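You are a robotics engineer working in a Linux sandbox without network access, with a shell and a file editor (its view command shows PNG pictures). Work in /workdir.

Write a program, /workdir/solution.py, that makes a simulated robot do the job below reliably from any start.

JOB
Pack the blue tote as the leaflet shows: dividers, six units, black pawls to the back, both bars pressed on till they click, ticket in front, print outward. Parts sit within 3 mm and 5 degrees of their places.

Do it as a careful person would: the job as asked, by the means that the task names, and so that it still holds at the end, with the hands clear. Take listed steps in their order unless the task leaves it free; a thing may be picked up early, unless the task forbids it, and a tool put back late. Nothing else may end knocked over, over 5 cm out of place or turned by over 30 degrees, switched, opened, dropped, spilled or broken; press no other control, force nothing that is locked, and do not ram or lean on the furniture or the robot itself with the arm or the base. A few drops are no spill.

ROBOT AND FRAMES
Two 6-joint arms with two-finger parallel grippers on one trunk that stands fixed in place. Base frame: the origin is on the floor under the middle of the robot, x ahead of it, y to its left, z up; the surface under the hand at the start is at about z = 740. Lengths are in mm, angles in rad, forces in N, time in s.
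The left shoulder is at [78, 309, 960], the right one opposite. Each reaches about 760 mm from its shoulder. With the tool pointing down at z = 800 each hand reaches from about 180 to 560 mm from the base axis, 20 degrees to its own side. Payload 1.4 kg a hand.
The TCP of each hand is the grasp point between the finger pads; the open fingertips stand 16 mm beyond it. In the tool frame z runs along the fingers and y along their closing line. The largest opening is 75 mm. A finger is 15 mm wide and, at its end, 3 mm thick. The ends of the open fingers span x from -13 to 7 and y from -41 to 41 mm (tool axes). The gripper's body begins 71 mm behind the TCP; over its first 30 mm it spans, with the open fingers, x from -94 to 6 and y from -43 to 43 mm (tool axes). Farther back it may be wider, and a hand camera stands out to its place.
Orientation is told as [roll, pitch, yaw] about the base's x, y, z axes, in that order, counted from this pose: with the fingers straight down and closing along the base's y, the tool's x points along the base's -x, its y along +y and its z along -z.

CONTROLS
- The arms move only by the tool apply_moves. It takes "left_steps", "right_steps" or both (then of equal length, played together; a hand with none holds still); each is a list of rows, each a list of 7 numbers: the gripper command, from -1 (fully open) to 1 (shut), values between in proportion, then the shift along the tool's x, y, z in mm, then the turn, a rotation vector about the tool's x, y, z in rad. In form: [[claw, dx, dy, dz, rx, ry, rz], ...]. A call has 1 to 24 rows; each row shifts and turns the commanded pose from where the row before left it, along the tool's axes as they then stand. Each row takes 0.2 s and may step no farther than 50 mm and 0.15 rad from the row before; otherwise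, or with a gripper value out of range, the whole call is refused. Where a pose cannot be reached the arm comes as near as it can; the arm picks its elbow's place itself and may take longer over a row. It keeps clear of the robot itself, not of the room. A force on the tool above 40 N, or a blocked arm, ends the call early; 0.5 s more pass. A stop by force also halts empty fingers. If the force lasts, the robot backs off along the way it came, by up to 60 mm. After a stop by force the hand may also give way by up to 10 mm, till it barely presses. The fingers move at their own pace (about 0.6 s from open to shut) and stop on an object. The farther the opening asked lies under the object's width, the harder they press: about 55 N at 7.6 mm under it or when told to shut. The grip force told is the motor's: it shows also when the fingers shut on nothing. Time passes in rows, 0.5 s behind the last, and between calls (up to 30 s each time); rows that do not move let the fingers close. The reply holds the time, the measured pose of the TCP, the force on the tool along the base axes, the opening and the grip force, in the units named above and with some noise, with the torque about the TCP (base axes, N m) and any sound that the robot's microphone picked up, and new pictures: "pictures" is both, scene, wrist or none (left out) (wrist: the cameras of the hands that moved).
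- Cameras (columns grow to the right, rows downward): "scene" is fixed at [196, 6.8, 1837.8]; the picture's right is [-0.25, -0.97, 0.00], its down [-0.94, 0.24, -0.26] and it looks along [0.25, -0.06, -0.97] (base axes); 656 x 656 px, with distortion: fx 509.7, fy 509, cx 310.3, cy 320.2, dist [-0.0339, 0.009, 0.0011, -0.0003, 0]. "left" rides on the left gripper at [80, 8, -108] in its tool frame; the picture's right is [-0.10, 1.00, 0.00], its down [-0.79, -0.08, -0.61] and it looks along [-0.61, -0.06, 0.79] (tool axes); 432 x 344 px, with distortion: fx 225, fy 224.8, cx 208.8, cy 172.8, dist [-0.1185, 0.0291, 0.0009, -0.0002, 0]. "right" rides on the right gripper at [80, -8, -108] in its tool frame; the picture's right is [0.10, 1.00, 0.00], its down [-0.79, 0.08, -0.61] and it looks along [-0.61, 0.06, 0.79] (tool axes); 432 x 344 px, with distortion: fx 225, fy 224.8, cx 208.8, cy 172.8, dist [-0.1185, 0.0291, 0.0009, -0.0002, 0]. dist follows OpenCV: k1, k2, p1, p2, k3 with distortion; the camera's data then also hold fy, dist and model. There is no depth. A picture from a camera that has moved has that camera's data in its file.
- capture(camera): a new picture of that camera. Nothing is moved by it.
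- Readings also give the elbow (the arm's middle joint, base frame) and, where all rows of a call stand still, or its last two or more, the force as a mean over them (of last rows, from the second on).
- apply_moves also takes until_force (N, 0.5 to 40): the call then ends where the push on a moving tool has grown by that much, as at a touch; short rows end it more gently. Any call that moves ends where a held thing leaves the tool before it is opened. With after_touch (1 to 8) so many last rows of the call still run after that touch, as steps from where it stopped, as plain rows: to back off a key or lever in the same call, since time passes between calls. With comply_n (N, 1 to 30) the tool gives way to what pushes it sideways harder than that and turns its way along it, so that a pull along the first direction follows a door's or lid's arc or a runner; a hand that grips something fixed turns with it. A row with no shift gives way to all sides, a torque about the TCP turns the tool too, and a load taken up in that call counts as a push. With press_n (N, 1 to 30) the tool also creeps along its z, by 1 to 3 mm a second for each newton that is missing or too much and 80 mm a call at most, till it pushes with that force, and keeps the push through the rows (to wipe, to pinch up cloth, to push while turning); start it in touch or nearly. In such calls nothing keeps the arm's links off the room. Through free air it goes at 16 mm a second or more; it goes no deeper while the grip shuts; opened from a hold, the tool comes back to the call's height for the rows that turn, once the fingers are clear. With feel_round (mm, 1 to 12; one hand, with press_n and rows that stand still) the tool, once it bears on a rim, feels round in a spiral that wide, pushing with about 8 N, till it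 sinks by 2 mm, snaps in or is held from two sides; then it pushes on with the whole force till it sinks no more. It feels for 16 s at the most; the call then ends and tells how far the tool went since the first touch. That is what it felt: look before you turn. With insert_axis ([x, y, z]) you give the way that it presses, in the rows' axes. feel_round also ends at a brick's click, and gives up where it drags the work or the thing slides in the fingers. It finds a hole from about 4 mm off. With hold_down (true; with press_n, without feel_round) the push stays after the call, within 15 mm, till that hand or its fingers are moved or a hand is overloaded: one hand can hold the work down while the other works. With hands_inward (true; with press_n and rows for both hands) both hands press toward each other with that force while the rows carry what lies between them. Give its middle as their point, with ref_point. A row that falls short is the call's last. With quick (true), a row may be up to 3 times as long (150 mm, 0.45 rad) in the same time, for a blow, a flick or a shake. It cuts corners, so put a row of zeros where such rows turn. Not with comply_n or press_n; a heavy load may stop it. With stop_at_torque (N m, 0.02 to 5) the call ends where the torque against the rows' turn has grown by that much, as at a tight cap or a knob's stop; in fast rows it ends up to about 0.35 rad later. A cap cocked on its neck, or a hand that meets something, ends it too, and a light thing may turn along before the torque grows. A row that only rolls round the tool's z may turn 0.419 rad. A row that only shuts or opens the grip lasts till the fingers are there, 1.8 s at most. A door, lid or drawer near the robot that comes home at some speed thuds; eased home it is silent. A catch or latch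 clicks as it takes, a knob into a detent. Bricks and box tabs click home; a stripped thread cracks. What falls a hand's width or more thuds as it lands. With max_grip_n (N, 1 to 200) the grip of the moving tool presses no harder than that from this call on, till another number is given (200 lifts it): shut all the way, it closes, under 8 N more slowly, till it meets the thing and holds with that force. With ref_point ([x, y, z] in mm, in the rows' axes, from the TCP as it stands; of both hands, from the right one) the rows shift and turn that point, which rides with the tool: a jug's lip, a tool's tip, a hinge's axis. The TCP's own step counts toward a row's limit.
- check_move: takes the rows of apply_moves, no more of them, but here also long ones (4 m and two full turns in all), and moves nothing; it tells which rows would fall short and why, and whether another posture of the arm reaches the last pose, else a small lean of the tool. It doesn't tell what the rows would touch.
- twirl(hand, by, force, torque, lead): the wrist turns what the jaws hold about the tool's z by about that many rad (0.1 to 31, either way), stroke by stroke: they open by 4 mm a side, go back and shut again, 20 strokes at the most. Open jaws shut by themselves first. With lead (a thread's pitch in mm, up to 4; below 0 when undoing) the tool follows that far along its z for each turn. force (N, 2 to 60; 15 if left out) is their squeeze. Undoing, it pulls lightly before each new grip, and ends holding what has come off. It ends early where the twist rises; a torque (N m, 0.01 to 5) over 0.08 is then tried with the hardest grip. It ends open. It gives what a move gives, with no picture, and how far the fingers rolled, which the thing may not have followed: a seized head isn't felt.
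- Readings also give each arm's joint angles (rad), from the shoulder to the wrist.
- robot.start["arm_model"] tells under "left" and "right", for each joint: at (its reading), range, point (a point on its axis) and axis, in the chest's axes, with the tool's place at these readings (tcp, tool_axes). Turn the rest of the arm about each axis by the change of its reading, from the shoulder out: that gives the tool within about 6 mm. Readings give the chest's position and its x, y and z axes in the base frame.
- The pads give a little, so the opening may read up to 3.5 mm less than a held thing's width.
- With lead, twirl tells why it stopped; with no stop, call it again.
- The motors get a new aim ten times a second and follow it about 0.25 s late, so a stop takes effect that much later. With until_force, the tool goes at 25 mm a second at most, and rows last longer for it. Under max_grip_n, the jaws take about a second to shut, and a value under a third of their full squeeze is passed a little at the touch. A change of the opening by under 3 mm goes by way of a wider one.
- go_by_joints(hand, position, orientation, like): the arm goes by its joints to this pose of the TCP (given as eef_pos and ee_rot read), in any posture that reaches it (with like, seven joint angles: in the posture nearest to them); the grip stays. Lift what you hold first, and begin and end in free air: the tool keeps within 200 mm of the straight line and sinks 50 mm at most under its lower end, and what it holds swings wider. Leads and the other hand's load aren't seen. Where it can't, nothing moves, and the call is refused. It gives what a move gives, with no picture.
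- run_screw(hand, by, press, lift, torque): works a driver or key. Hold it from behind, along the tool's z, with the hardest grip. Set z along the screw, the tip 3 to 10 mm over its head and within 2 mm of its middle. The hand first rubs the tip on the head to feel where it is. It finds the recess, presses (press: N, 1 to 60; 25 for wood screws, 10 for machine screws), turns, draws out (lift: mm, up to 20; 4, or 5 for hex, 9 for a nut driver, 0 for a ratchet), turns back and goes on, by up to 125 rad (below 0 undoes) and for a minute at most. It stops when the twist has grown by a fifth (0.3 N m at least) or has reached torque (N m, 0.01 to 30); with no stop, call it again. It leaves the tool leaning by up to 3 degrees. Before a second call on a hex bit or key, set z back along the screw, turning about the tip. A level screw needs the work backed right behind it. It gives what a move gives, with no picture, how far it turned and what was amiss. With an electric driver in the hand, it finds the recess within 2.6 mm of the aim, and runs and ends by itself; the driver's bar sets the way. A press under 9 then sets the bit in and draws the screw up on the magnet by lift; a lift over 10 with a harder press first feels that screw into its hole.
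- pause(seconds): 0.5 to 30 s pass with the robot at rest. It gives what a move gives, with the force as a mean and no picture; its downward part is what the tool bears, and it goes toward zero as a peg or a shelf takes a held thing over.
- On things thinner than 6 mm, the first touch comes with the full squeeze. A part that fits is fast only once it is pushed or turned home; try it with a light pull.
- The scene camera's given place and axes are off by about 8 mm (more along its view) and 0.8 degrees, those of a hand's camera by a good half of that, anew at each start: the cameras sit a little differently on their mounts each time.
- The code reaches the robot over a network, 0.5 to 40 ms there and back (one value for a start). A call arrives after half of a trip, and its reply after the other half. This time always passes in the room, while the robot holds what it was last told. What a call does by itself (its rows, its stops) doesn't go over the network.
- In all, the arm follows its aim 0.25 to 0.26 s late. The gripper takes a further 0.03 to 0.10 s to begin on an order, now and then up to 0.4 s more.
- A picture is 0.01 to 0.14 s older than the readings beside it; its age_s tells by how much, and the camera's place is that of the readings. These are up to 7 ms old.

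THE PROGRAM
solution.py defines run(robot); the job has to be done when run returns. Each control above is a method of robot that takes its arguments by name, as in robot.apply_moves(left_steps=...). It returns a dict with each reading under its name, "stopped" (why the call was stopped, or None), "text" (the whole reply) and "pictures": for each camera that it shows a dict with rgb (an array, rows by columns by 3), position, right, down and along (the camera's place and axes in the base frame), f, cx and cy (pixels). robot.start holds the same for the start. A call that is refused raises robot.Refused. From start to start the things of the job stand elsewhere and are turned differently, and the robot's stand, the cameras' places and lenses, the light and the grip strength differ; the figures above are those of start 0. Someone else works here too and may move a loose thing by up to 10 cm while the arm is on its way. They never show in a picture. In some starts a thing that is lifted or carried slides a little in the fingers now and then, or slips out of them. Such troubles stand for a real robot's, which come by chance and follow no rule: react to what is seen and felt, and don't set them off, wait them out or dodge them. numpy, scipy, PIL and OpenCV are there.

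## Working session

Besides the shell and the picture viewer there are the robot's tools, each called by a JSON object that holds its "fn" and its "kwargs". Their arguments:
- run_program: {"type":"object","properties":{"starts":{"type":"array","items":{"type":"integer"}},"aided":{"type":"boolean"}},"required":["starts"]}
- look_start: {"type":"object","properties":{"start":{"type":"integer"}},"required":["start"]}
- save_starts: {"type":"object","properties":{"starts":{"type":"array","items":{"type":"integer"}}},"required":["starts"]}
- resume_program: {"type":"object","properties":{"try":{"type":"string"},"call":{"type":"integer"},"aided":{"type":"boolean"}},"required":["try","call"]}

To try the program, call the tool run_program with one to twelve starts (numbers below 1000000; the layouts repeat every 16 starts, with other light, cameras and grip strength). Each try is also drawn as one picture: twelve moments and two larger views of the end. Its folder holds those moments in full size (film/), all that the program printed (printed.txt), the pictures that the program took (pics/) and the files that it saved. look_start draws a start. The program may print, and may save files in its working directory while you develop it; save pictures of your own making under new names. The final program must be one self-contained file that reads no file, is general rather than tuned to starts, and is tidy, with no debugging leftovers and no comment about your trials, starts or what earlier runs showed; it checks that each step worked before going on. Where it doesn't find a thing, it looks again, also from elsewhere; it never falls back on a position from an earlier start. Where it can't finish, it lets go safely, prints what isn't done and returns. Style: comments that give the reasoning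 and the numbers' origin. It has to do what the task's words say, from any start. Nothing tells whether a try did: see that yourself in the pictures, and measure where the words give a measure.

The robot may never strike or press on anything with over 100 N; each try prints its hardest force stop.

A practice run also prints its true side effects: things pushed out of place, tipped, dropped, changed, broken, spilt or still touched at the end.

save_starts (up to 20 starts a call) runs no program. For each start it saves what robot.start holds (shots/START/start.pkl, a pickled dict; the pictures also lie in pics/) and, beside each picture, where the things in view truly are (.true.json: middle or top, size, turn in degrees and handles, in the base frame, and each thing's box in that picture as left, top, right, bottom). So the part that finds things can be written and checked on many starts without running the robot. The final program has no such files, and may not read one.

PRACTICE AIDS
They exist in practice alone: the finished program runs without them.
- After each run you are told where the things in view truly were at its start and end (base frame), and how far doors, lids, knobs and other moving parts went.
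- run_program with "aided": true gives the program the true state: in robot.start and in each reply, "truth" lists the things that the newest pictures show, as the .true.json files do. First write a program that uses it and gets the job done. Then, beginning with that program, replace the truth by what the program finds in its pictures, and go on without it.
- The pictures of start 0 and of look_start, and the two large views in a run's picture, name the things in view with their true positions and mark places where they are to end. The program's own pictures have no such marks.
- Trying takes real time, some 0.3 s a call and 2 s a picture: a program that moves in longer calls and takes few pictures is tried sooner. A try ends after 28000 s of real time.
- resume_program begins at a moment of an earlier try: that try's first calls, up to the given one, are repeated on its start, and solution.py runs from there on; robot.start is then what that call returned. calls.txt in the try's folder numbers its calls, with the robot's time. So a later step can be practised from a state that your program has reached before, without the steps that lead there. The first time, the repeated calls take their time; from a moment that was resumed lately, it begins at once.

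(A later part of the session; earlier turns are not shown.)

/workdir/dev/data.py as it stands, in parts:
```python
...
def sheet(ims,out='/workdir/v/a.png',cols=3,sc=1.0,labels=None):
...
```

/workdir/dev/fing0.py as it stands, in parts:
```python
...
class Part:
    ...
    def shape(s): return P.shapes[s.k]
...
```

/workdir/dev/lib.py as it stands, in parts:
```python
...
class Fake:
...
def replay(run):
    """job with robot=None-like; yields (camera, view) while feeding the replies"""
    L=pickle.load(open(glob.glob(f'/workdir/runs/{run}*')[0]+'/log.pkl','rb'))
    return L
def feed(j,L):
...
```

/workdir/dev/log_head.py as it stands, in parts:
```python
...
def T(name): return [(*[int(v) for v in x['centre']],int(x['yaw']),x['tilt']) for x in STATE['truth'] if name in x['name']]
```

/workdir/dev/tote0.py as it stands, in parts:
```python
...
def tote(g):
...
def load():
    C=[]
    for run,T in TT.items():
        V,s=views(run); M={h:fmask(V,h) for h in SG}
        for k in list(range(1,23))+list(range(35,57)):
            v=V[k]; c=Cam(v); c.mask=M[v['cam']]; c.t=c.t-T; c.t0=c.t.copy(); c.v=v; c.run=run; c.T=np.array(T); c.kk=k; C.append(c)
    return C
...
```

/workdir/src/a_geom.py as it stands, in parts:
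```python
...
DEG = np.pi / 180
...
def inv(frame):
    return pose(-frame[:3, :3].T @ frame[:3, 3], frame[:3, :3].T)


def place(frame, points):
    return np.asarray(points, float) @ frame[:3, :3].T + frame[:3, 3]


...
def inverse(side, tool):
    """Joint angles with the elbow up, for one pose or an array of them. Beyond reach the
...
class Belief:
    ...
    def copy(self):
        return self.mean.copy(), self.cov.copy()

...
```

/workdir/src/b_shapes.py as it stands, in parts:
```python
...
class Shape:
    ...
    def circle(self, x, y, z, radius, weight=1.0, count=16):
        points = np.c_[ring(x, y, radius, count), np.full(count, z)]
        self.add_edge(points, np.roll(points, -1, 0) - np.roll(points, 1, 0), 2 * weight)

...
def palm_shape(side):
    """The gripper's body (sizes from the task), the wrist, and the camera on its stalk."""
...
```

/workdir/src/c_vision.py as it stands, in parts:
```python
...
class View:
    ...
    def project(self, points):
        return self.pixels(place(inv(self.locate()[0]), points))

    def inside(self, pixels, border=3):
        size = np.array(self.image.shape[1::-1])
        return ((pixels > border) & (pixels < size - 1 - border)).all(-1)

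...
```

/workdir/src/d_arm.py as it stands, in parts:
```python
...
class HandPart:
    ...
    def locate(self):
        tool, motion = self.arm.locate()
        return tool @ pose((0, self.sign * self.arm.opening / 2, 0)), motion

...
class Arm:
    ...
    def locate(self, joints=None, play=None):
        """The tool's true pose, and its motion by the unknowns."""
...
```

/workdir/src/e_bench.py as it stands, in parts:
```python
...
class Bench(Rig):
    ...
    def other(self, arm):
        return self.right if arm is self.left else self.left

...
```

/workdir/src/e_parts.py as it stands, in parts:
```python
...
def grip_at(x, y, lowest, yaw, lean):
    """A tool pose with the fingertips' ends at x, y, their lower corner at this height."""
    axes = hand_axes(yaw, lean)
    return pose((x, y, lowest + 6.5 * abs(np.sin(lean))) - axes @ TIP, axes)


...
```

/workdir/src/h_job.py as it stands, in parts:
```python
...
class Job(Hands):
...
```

View /workdir/v/a.png

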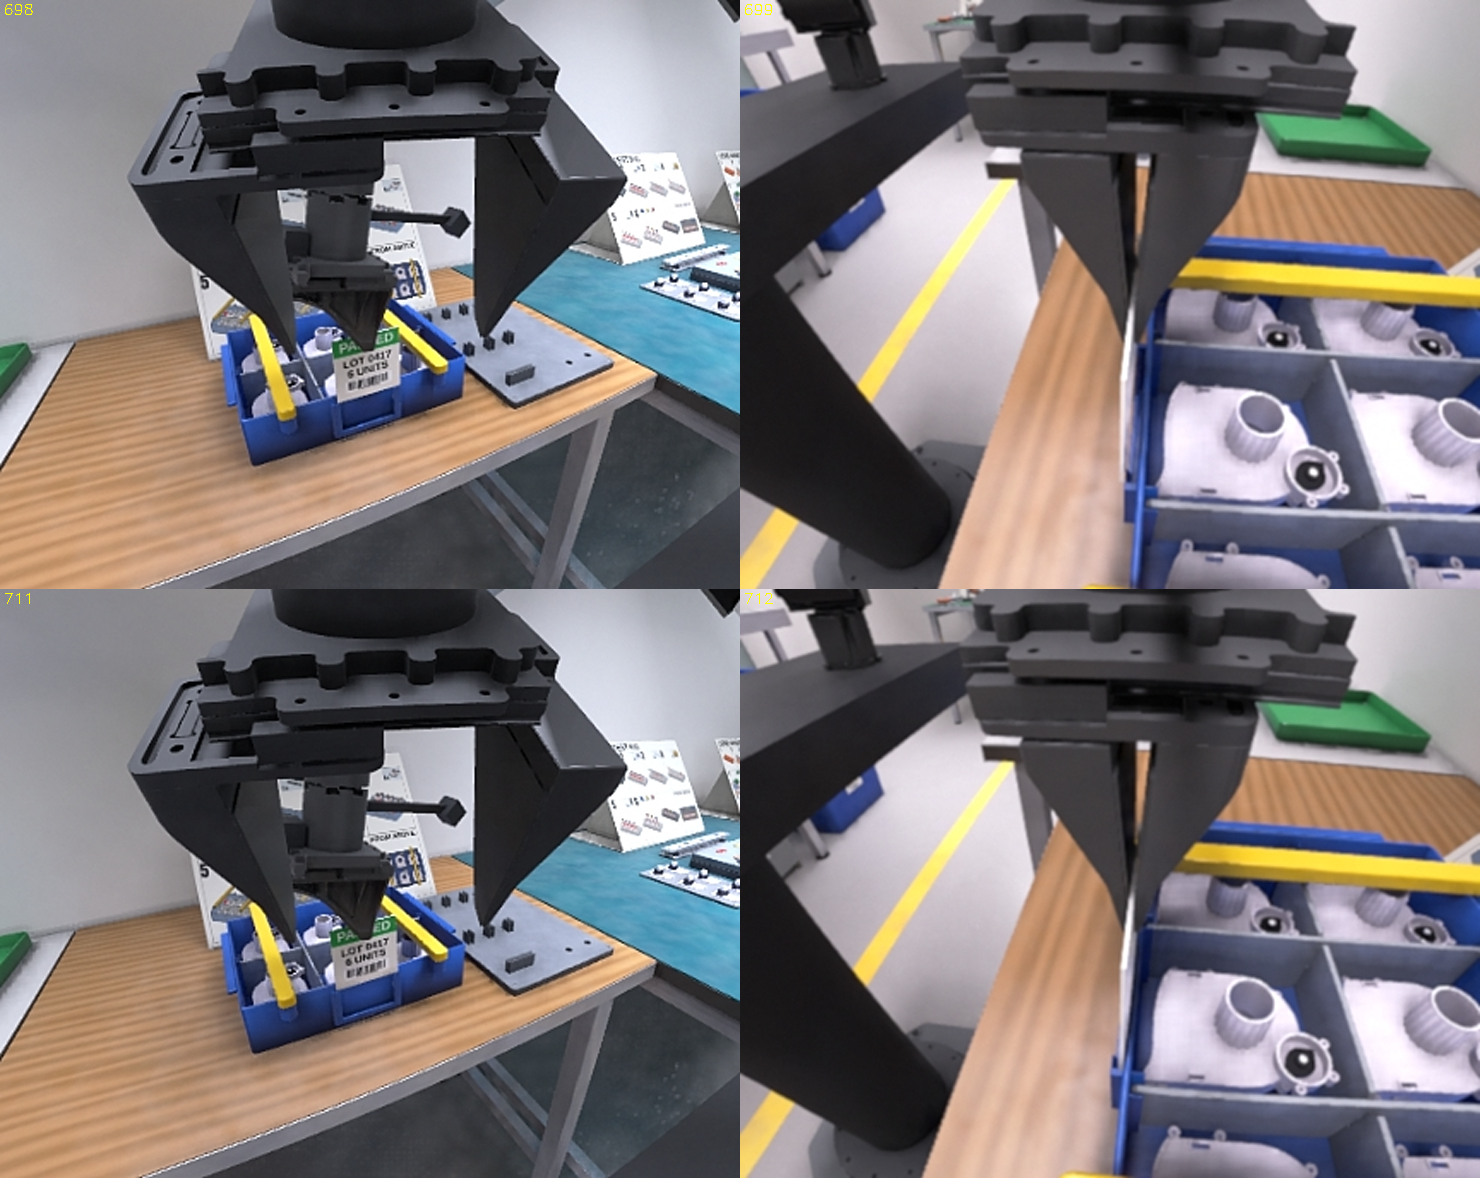

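```bash
cd /workdir; for d in runs/017_start*; do echo -n "${d#runs/017_} "; grep -h "TROUBLE\|INSERTED False\|SITS False" $d/log.txt | sed 's/^\[[^]]*\] //; s/TROUBLE the //; s/SITS False.*/SITS False/' | sort | uniq -c | awk '{$1=$1; printf "%s; ",$0}'; tail -1 $d/log.txt | cut -c1-60; done; grep -h "lowered False" runs/017_start*/log.txt | sed 's/.*lowered False//' | cut -c1-80 | head -70
```

```text
start16 4 SITS False; 1 short divider does not go in; 1 ticket does not go in; 1 ticket is not seen in the hand; [657 1143s] real 1569.0378696918488 cpu 128.505068438
start17 [466 825s] real 1192.3356657028198 cpu 100.301723509
start18 2 SITS False; [513 896s] real 1253.6514837741852 cpu 105.760708258
start19 3 SITS False; 1 long divider does not go in; 2 short divider does not go in; 8 unit does not go in; [624 1083s] real 1638.304631948471 cpu 134.665340891
start21 1 bar does not go in; 1 long divider does not go in; 1 right arm did not get there: None; 2 ticket does not go in; [541 932s] real 1340.256795167923 cpu 105.624675553
start22 4 SITS False; [565 992s] real 1383.3886032104492 cpu 113.447554602
start23 3 SITS False; 1 right arm did not get there: None; 4 short divider does not go in; [680 1159s] real 1582.0839214324951 cpu 135.477580431
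start24 1 SITS False; 2 ticket does not go in; 1 unit does not go in; [550 947s] real 1338.454021692276 cpu 116.03393237
start26 2 SITS False; 2 short divider does not go in; [550 975s] real 1436.8781383037567 cpu 127.776301299
start29 2 long divider does not go in; [490 900s] real 1292.0467474460602 cpu 105.939931773
start30 4 SITS False; 2 long divider does not go in; 1 short divider does not go in; 8 ticket does not go in; 3 unit is not where it was; [836 1444s] real 1835.1734340190887 cpu 160.926805521
start31 1 SITS False; 1 long divider does not go in; 1 right arm did not get there: None; 1 short divider does not go in; 2 ticket does not go in; [591 990s] real 1446.6079308986664 cpu 115.23082432
 30.0 [ 2.   1.2 36.7  2.   1.2 35.3] F [0.1 1.4 0.9]
 31.0 [ 0.8 -0.3 41.2  0.7 -0.3 41.4] F [0.8 1.7 3.7]
 31.0 [-0.4 -0.9 41.9 -0.5 -0.9 42. ] F [-1.1 -0.3  3.6]
 30.0 [ 5.1  1.9 59.   5.1  1.9 56.8] F [-2.  -0.3 -0.8]
 30.0 [ 1.3  0.8 37.2  1.3  0.9 35.9] F [4.9 3.7 3.9]
 30.0 [-1.4 -0.8 39.1 -1.4 -0.8 39.6] F [-2.3 -1.9 -0.8]
 30.0 [ 0.1  0.4 45.8  0.2  0.4 45.8] F [2.8 1.7 1.1]
 -5 [ 1.4  3.1 10.9  1.4  2.8  8.8] F [-0.3  0.9  2.3]
 31.0 [-1.5 -2.  40.9 -1.5 -2.  41.2] F [0.4 0.9 4.1]
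 31.0 [-0.4  0.2 41.1 -0.3  0.2 41.2] F [0.8 0.7 3. ]
 30.0 [ 1.2  1.4 38.7  1.2  1.4 37.6] F [0.8 1.3 1.7]
 -5 [0.8 0.3 3.4 0.8 0.4 2.6] F [2.4 2.4 3.2]
 30.0 [ 0.9  1.3 44.   0.9  1.2 42.5] F [-0.5 -0.9  0.1]
 -5 [1.1 0.6 3.  1.1 0.7 2.5] F [1.4 0.7 3.9]
 -5 [0.9 0.5 3.3 0.9 0.4 1.8] F [-3.1 -1.9  2.8]
 20 [-6.  -1.7 34.2 -6.  -1.7 34.7 -6.  -1.7 35.2] F [ 5.9 -0.5  8.5]
 31.0 [ 1.2  0.6 43.9  0.9  0.6 43.4] F [2.4 2.5 1.5]
 31.0 [ 3.   2.1 49.1  3.   2.1 48.7] F [3.  4.  4.9]
 30.0 [-0.3  0.  54.7 -0.3 -0.  54.5] F [3.4 4.1 0.4]
 30.0 [ 2.   1.8 60.3  2.   1.6 58.2] F [ 2.6  2.5 -0.1]
 30.0 [-0.2  0.2 41.6  0.   0.2 41. ] F [-1.5 -1.3 -0.4]
 30.0 [ 0.6  2.1 54.1  0.9  2.1 51.7] F [-3.  -2.3 -1.5]
 30.0 [ 0.7  0.3 53.3  1.   0.3 53.2] F [0.  0.4 0.2]
 30.0 [ 2.4  0.  57.9  2.2  0.  57.8] F [ 1.1  1.1 -0.3]
 30.0 [ 1.3  1.  38.9  1.3  0.6 37.5] F [1.3 0.6 0.8]
 31.0 [ 1.3  0.1 40.8  1.2  0.1 40.6] F [0.8 0.1 3.7]
 31.0 [ 0.2  0.2 39.7  0.2  0.2 39.6] F [2.6 1.5 6. ]
 31.0 [ 0.3 -0.3 39.7  0.1 -0.3 39.7] F [1.3 1.  6.2]
 31.0 [ 0.7 -0.5 39.3  0.5 -0.5 39.6] F [0.5 1.1 4.1]
 31.0 [ 2.3  1.7 40.7  2.2  1.7 40.1] F [-3.7 -2.   1.1]
 31.0 [ 0.4  0.6 39.5  0.3  0.6 39.5] F [1.2 1.5 5.7]
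 31.0 [ 0.7  0.1 38.6  0.6  0.1 38.7] F [1.9 1.4 6.8]
 31.0 [-0.   0.1 38.3 -0.   0.1 38.3] F [-2.2 -0.3  4.5]
 30.0 [ 1.   0.6 42.6  0.8  0.6 41.8] F [2.1 1.1 0.9]
 30.0 [ 2.5  0.4 36.4  2.5  0.9 34. ] F [0.5 1.4 0.9]
 31.0 [ 0.7  0.4 41.5  0.7  0.4 41.1] F [0.6 0.7 1. ]
 31.0 [ 1.5  2.  54.   1.5  2.  53.2] F [2.1 1.9 0.5]
```

```bash
cd /workdir/dev; cat > g1.py <<'E'
from lib import *
import json
rows=[]
for d in sorted(glob.glob('/workdir/shots/*'),key=lambda d:int(d.split('/')[-1])):
    s=int(d.split('/')[-1]); T={}
    for f in glob.glob(d+'/**/*.true.json',recursive=True):
        t=json.load(open(f)); t=t if isinstance(t,list) else t.get('things',t)
        for x in t: T[(x['name'],tuple(x['centre']))]=x
    U=[x for x in T.values() if 'unit' in x['name']]; tote=[x for x in T.values() if 'tote' in x['name']]
    far=sorted(U,key=lambda x:-np.hypot(x['centre'][0]-60,x['centre'][1]-300))[:2]
    print(s,s%16,len(U),tote and tote[0]['centre'][:2],[(x['centre'][:2],x['yaw'],round(np.hypot(x['centre'][0]-60,x['centre'][1]-300))) for x in far])
E
python g1.py | sort -k2,2n -k1,1n | cut -c1-130
```

```text
0 0 6 [] [([687.0, 137.0], 0.0, 648), ([689.0, 245.0], 180.0, 631)]
112 0 6 [] [([687.0, 137.0], 0.0, 648), ([689.0, 244.0], 180.0, 631)]
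1 1 6 [452.0, 15.0] [([661.0, 352.0], 163.0, 603), ([603.0, 241.0], 3.0, 546)]
113 1 6 [] [([661.0, 352.0], 163.0, 603), ([603.0, 241.0], 3.0, 546)]
2 2 6 [452.0, -35.0] [([604.0, 193.0], -3.0, 554), ([605.0, 304.0], 168.0, 545)]
114 2 6 [452.0, -35.0] [([604.0, 193.0], -3.0, 554), ([605.0, 304.0], 168.0, 545)]
3 3 6 [552.0, -35.0] [([748.0, 194.0], 5.0, 696), ([712.0, 303.0], -175.0, 652)]
115 3 6 [] [([748.0, 194.0], 5.0, 696), ([712.0, 303.0], -175.0, 652)]
4 4 6 [502.0, 15.0] [([684.0, 361.0], -175.0, 627), ([653.0, 241.0], -5.0, 596)]
100 4 6 [] [([683.0, 361.0], -175.0, 626), ([653.0, 242.0], -5.0, 596)]
116 4 6 [] [([684.0, 361.0], -175.0, 627), ([653.0, 241.0], -5.0, 596)]
5 5 6 [452.0, 65.0] [([686.0, 387.0], 171.0, 632), ([587.0, 287.0], 0.0, 527)]
101 5 6 [452.0, 65.0] [([686.0, 387.0], 171.0, 632), ([587.0, 287.0], 0.0, 527)]
117 5 6 [452.0, 65.0] [([686.0, 387.0], 171.0, 632), ([587.0, 287.0], 0.0, 527)]
6 6 6 [] [([676.0, 306.0], 165.0, 616), ([650.0, 194.0], 5.0, 599)]
102 6 6 [502.0, -35.0] [([676.0, 306.0], 165.0, 616), ([650.0, 194.0], 5.0, 599)]
118 6 6 [502.0, -35.0] [([676.0, 306.0], 165.0, 616), ([650.0, 194.0], 5.0, 599)]
7 7 6 [] [([714.0, 240.0], 1.0, 657), ([710.0, 358.0], 169.0, 653)]
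103 7 6 [] [([714.0, 240.0], 1.0, 657), ([710.0, 358.0], 169.0, 653)]
119 7 6 [] [([714.0, 240.0], 1.0, 657), ([710.0, 358.0], 169.0, 653)]
8 8 6 [502.0, 65.0] [([692.0, 293.0], 4.0, 632), ([653.0, 395.0], 174.0, 601)]
104 8 6 [] [([692.0, 293.0], 4.0, 632), ([653.0, 395.0], 174.0, 601)]
9 9 6 [] [([814.0, 222.0], 178.0, 758), ([704.0, 196.0], 4.0, 652)]
105 9 6 [] [([814.0, 222.0], 178.0, 758), ([704.0, 196.0], 4.0, 652)]
10 10 6 [552.0, 65.0] [([715.0, 391.0], 171.0, 661), ([687.0, 287.0], 0.0, 627)]
106 10 6 [552.0, 65.0] [([715.0, 391.0], 171.0, 661), ([687.0, 287.0], 0.0, 627)]
11 11 6 [552.0, 15.0] [([701.0, 362.0], 177.0, 644), ([687.0, 237.0], 0.0, 630)]
107 11 6 [] [([701.0, 362.0], 177.0, 644), ([687.0, 237.0], 0.0, 630)]
12 12 6 [452.0, 15.0] [([619.0, 344.0], -178.0, 561), ([587.0, 237.0], 0.0, 531)]
108 12 6 [452.0, 15.0] [([619.0, 344.0], -178.0, 561), ([587.0, 237.0], 0.0, 531)]
13 13 6 [402.0, 115.0] [([550.0, 449.0], 166.0, 512), ([548.0, 342.0], 6.0, 490)]
109 13 6 [402.0, 115.0] [([550.0, 449.0], 166.0, 512), ([548.0, 343.0], 6.0, 490)]
14 14 6 [] [([725.0, 254.0], -170.0, 667), ([704.0, 145.0], 4.0, 662)]
110 14 6 [] [([725.0, 254.0], -170.0, 667), ([704.0, 145.0], 4.0, 662)]
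15 15 6 [] [([629.0, 398.0], -177.0, 577), ([621.0, 292.0], 1.0, 561)]
111 15 6 [] [([629.0, 398.0], -177.0, 577), ([620.0, 292.0], 1.0, 560)]
```

```bash
cd /workdir/dev; cat > g2.py <<'E'
from lib import *
P=palm_shape(1); pts=np.concatenate(P.corners)
for low in (14,20,28,33,40,46,52):
    out=[]
    for lean in (50,55,60,65,70,75):
        best=0
        for r in np.arange(600,800,1.):
            t=grip_at(60+r,300,740+low,0,lean*DEG); q=inverse(1,t)
            if q[2]>0.45: best=r; qq=q
        out.append(f"{lean}: {best:.0f} cam {place(t,pts)[:,2].min()-740:.0f}")
    print(low,' | '.join(out))
print(qq)
E
python g2.py; ls /workdir/shots/9 /workdir/shots/9/pics /workdir/shots/105/pics
```

```text
14 50: 701 cam 24 | 55: 718 cam 10 | 60: 732 cam -5 | 65: 744 cam -19 | 70: 754 cam -34 | 75: 761 cam -48
20 50: 701 cam 30 | 55: 718 cam 16 | 60: 733 cam 1 | 65: 745 cam -13 | 70: 755 cam -28 | 75: 763 cam -42
28 50: 701 cam 38 | 55: 718 cam 24 | 60: 733 cam 9 | 65: 746 cam -5 | 70: 756 cam -20 | 75: 764 cam -34
33 50: 701 cam 43 | 55: 718 cam 29 | 60: 733 cam 14 | 65: 746 cam -0 | 70: 757 cam -15 | 75: 765 cam -29
40 50: 701 cam 50 | 55: 718 cam 36 | 60: 733 cam 21 | 65: 746 cam 7 | 70: 757 cam -8 | 75: 765 cam -22
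46 50: 700 cam 56 | 55: 718 cam 42 | 60: 733 cam 27 | 65: 747 cam 13 | 70: 758 cam -2 | 75: 766 cam -16
52 50: 700 cam 62 | 55: 718 cam 48 | 60: 733 cam 33 | 65: 747 cam 19 | 70: 758 cam 4 | 75: 767 cam -10
[-0.    1.57  0.46 -0.2   1.57 -0.  ]
/workdir/shots/105/pics:
000_left.json
000_left.png
000_left.true.json
000_right.json
000_right.png
000_right.true.json
000_scene.json
000_scene.png
000_scene.true.json

/workdir/shots/9:
pics
start.pkl

/workdir/shots/9/pics:
000_left.json
000_left.png
000_left.true.json
000_right.json
000_right.png
000_right.true.json
000_scene.json
000_scene.png
000_scene.true.json
```

{"fn": "look_start", "kwargs": {"start": 9}}

```text
clock: 0.0
left_eef_pos: [264.8, 455.4, 964.1]
left_ee_rot: [0.005, 0.035, 0.014]
left_ft_force: [1.2, -0.9, -0.9]
left_moment: [0.04, -0.02, 0.02]
left_gripper_width: 74.8
left_finger_force: 0.1
left_joint angles: [-0.548, 0.11, 0.0, 1.78, 1.279, 1.592, -0.532]
left_elbow: [100.6, 325.6, 1222.2]
right_eef_pos: [255.2, -473.3, 964.6]
right_ee_rot: [0.002, 0.028, -0.016]
right_ft_force: [1.5, 0.3, 0.0]
right_moment: [-0.01, 0.0, 0.05]
right_gripper_width: 74.7
right_finger_force: 0.1
right_joint angles: [-0.621, 0.113, 0.0, 1.772, 1.281, 1.585, -0.606]
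right_elbow: [99.7, -329.9, 1222.5]
chest position: [0.1, 0.1, 960.0]
chest axes: [[1.0, 0.0, 0.0], [0.0, 1.0, 0.0], [0.0, 0.0, 1.0]]
pictures: runs/018_start9/pics/000_scene.png, runs/018_start9/pics/000_right.png, runs/018_start9/pics/000_left.png
```

View /workdir/runs/018_start9/pics/000_scene.png

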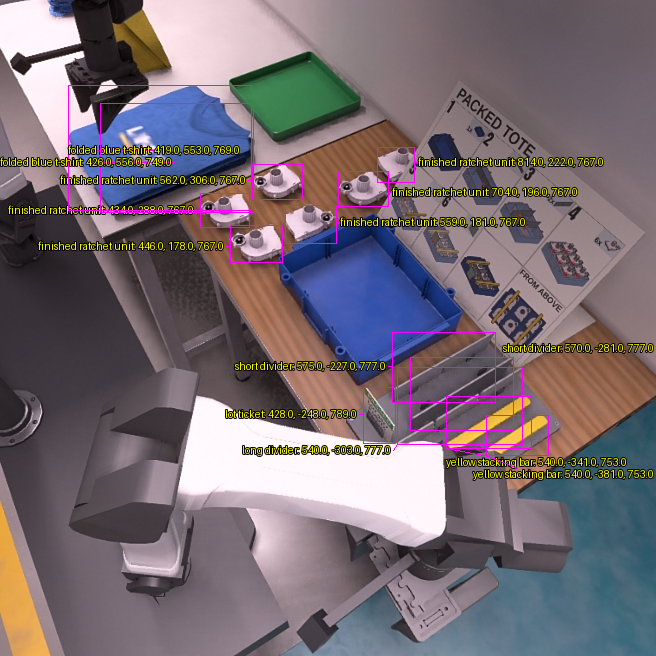

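```bash
cd /workdir/dev; cat > g3.py <<'E'
from lib import *
ims=[]
for run in ('017_start17','017_start22','017_start29'):
    L=replay(run); j=Job(Fake(L[0][2])); best=[]
    for k,(c,v) in enumerate(feed(j,L)):
        if c=='scene': continue
        o=j.other(j.arms[c]); P=place(o.tool,o.parts[2].shape.corners[-1]); loc=place(inv(v.locate()[0]),P)
        if loc[:,2].min()>30 and v.inside(v.project(P),25).all(): best.append((loc[:,2].mean(),v.image.copy(),v.project(P),v.project(place(o.tool,[(80,8*o.side,-108)]))))
    best.sort(key=lambda b:b[0])
    for d,im,px,c in best[:7:3]:
        x,y=px.mean(0).astype(int); s=8; x0,y0=max(0,x-30),max(0,y-30); cr=cv2.resize(im[y0:y0+60,x0:x0+60].astype(np.uint8),None,fx=s,fy=s,interpolation=cv2.INTER_CUBIC)
        for p in px: cv2.circle(cr,tuple(((p-(x0,y0)+.5)*s).astype(int).tolist()),4,(255,0,0),-1)
        ims.append(cv2.resize(cr,(480,480))); print(round(d))
sheet(ims,cols=3)
E
python g3.py
```

```text
262
290
302
282
298
305
256
269
287
```

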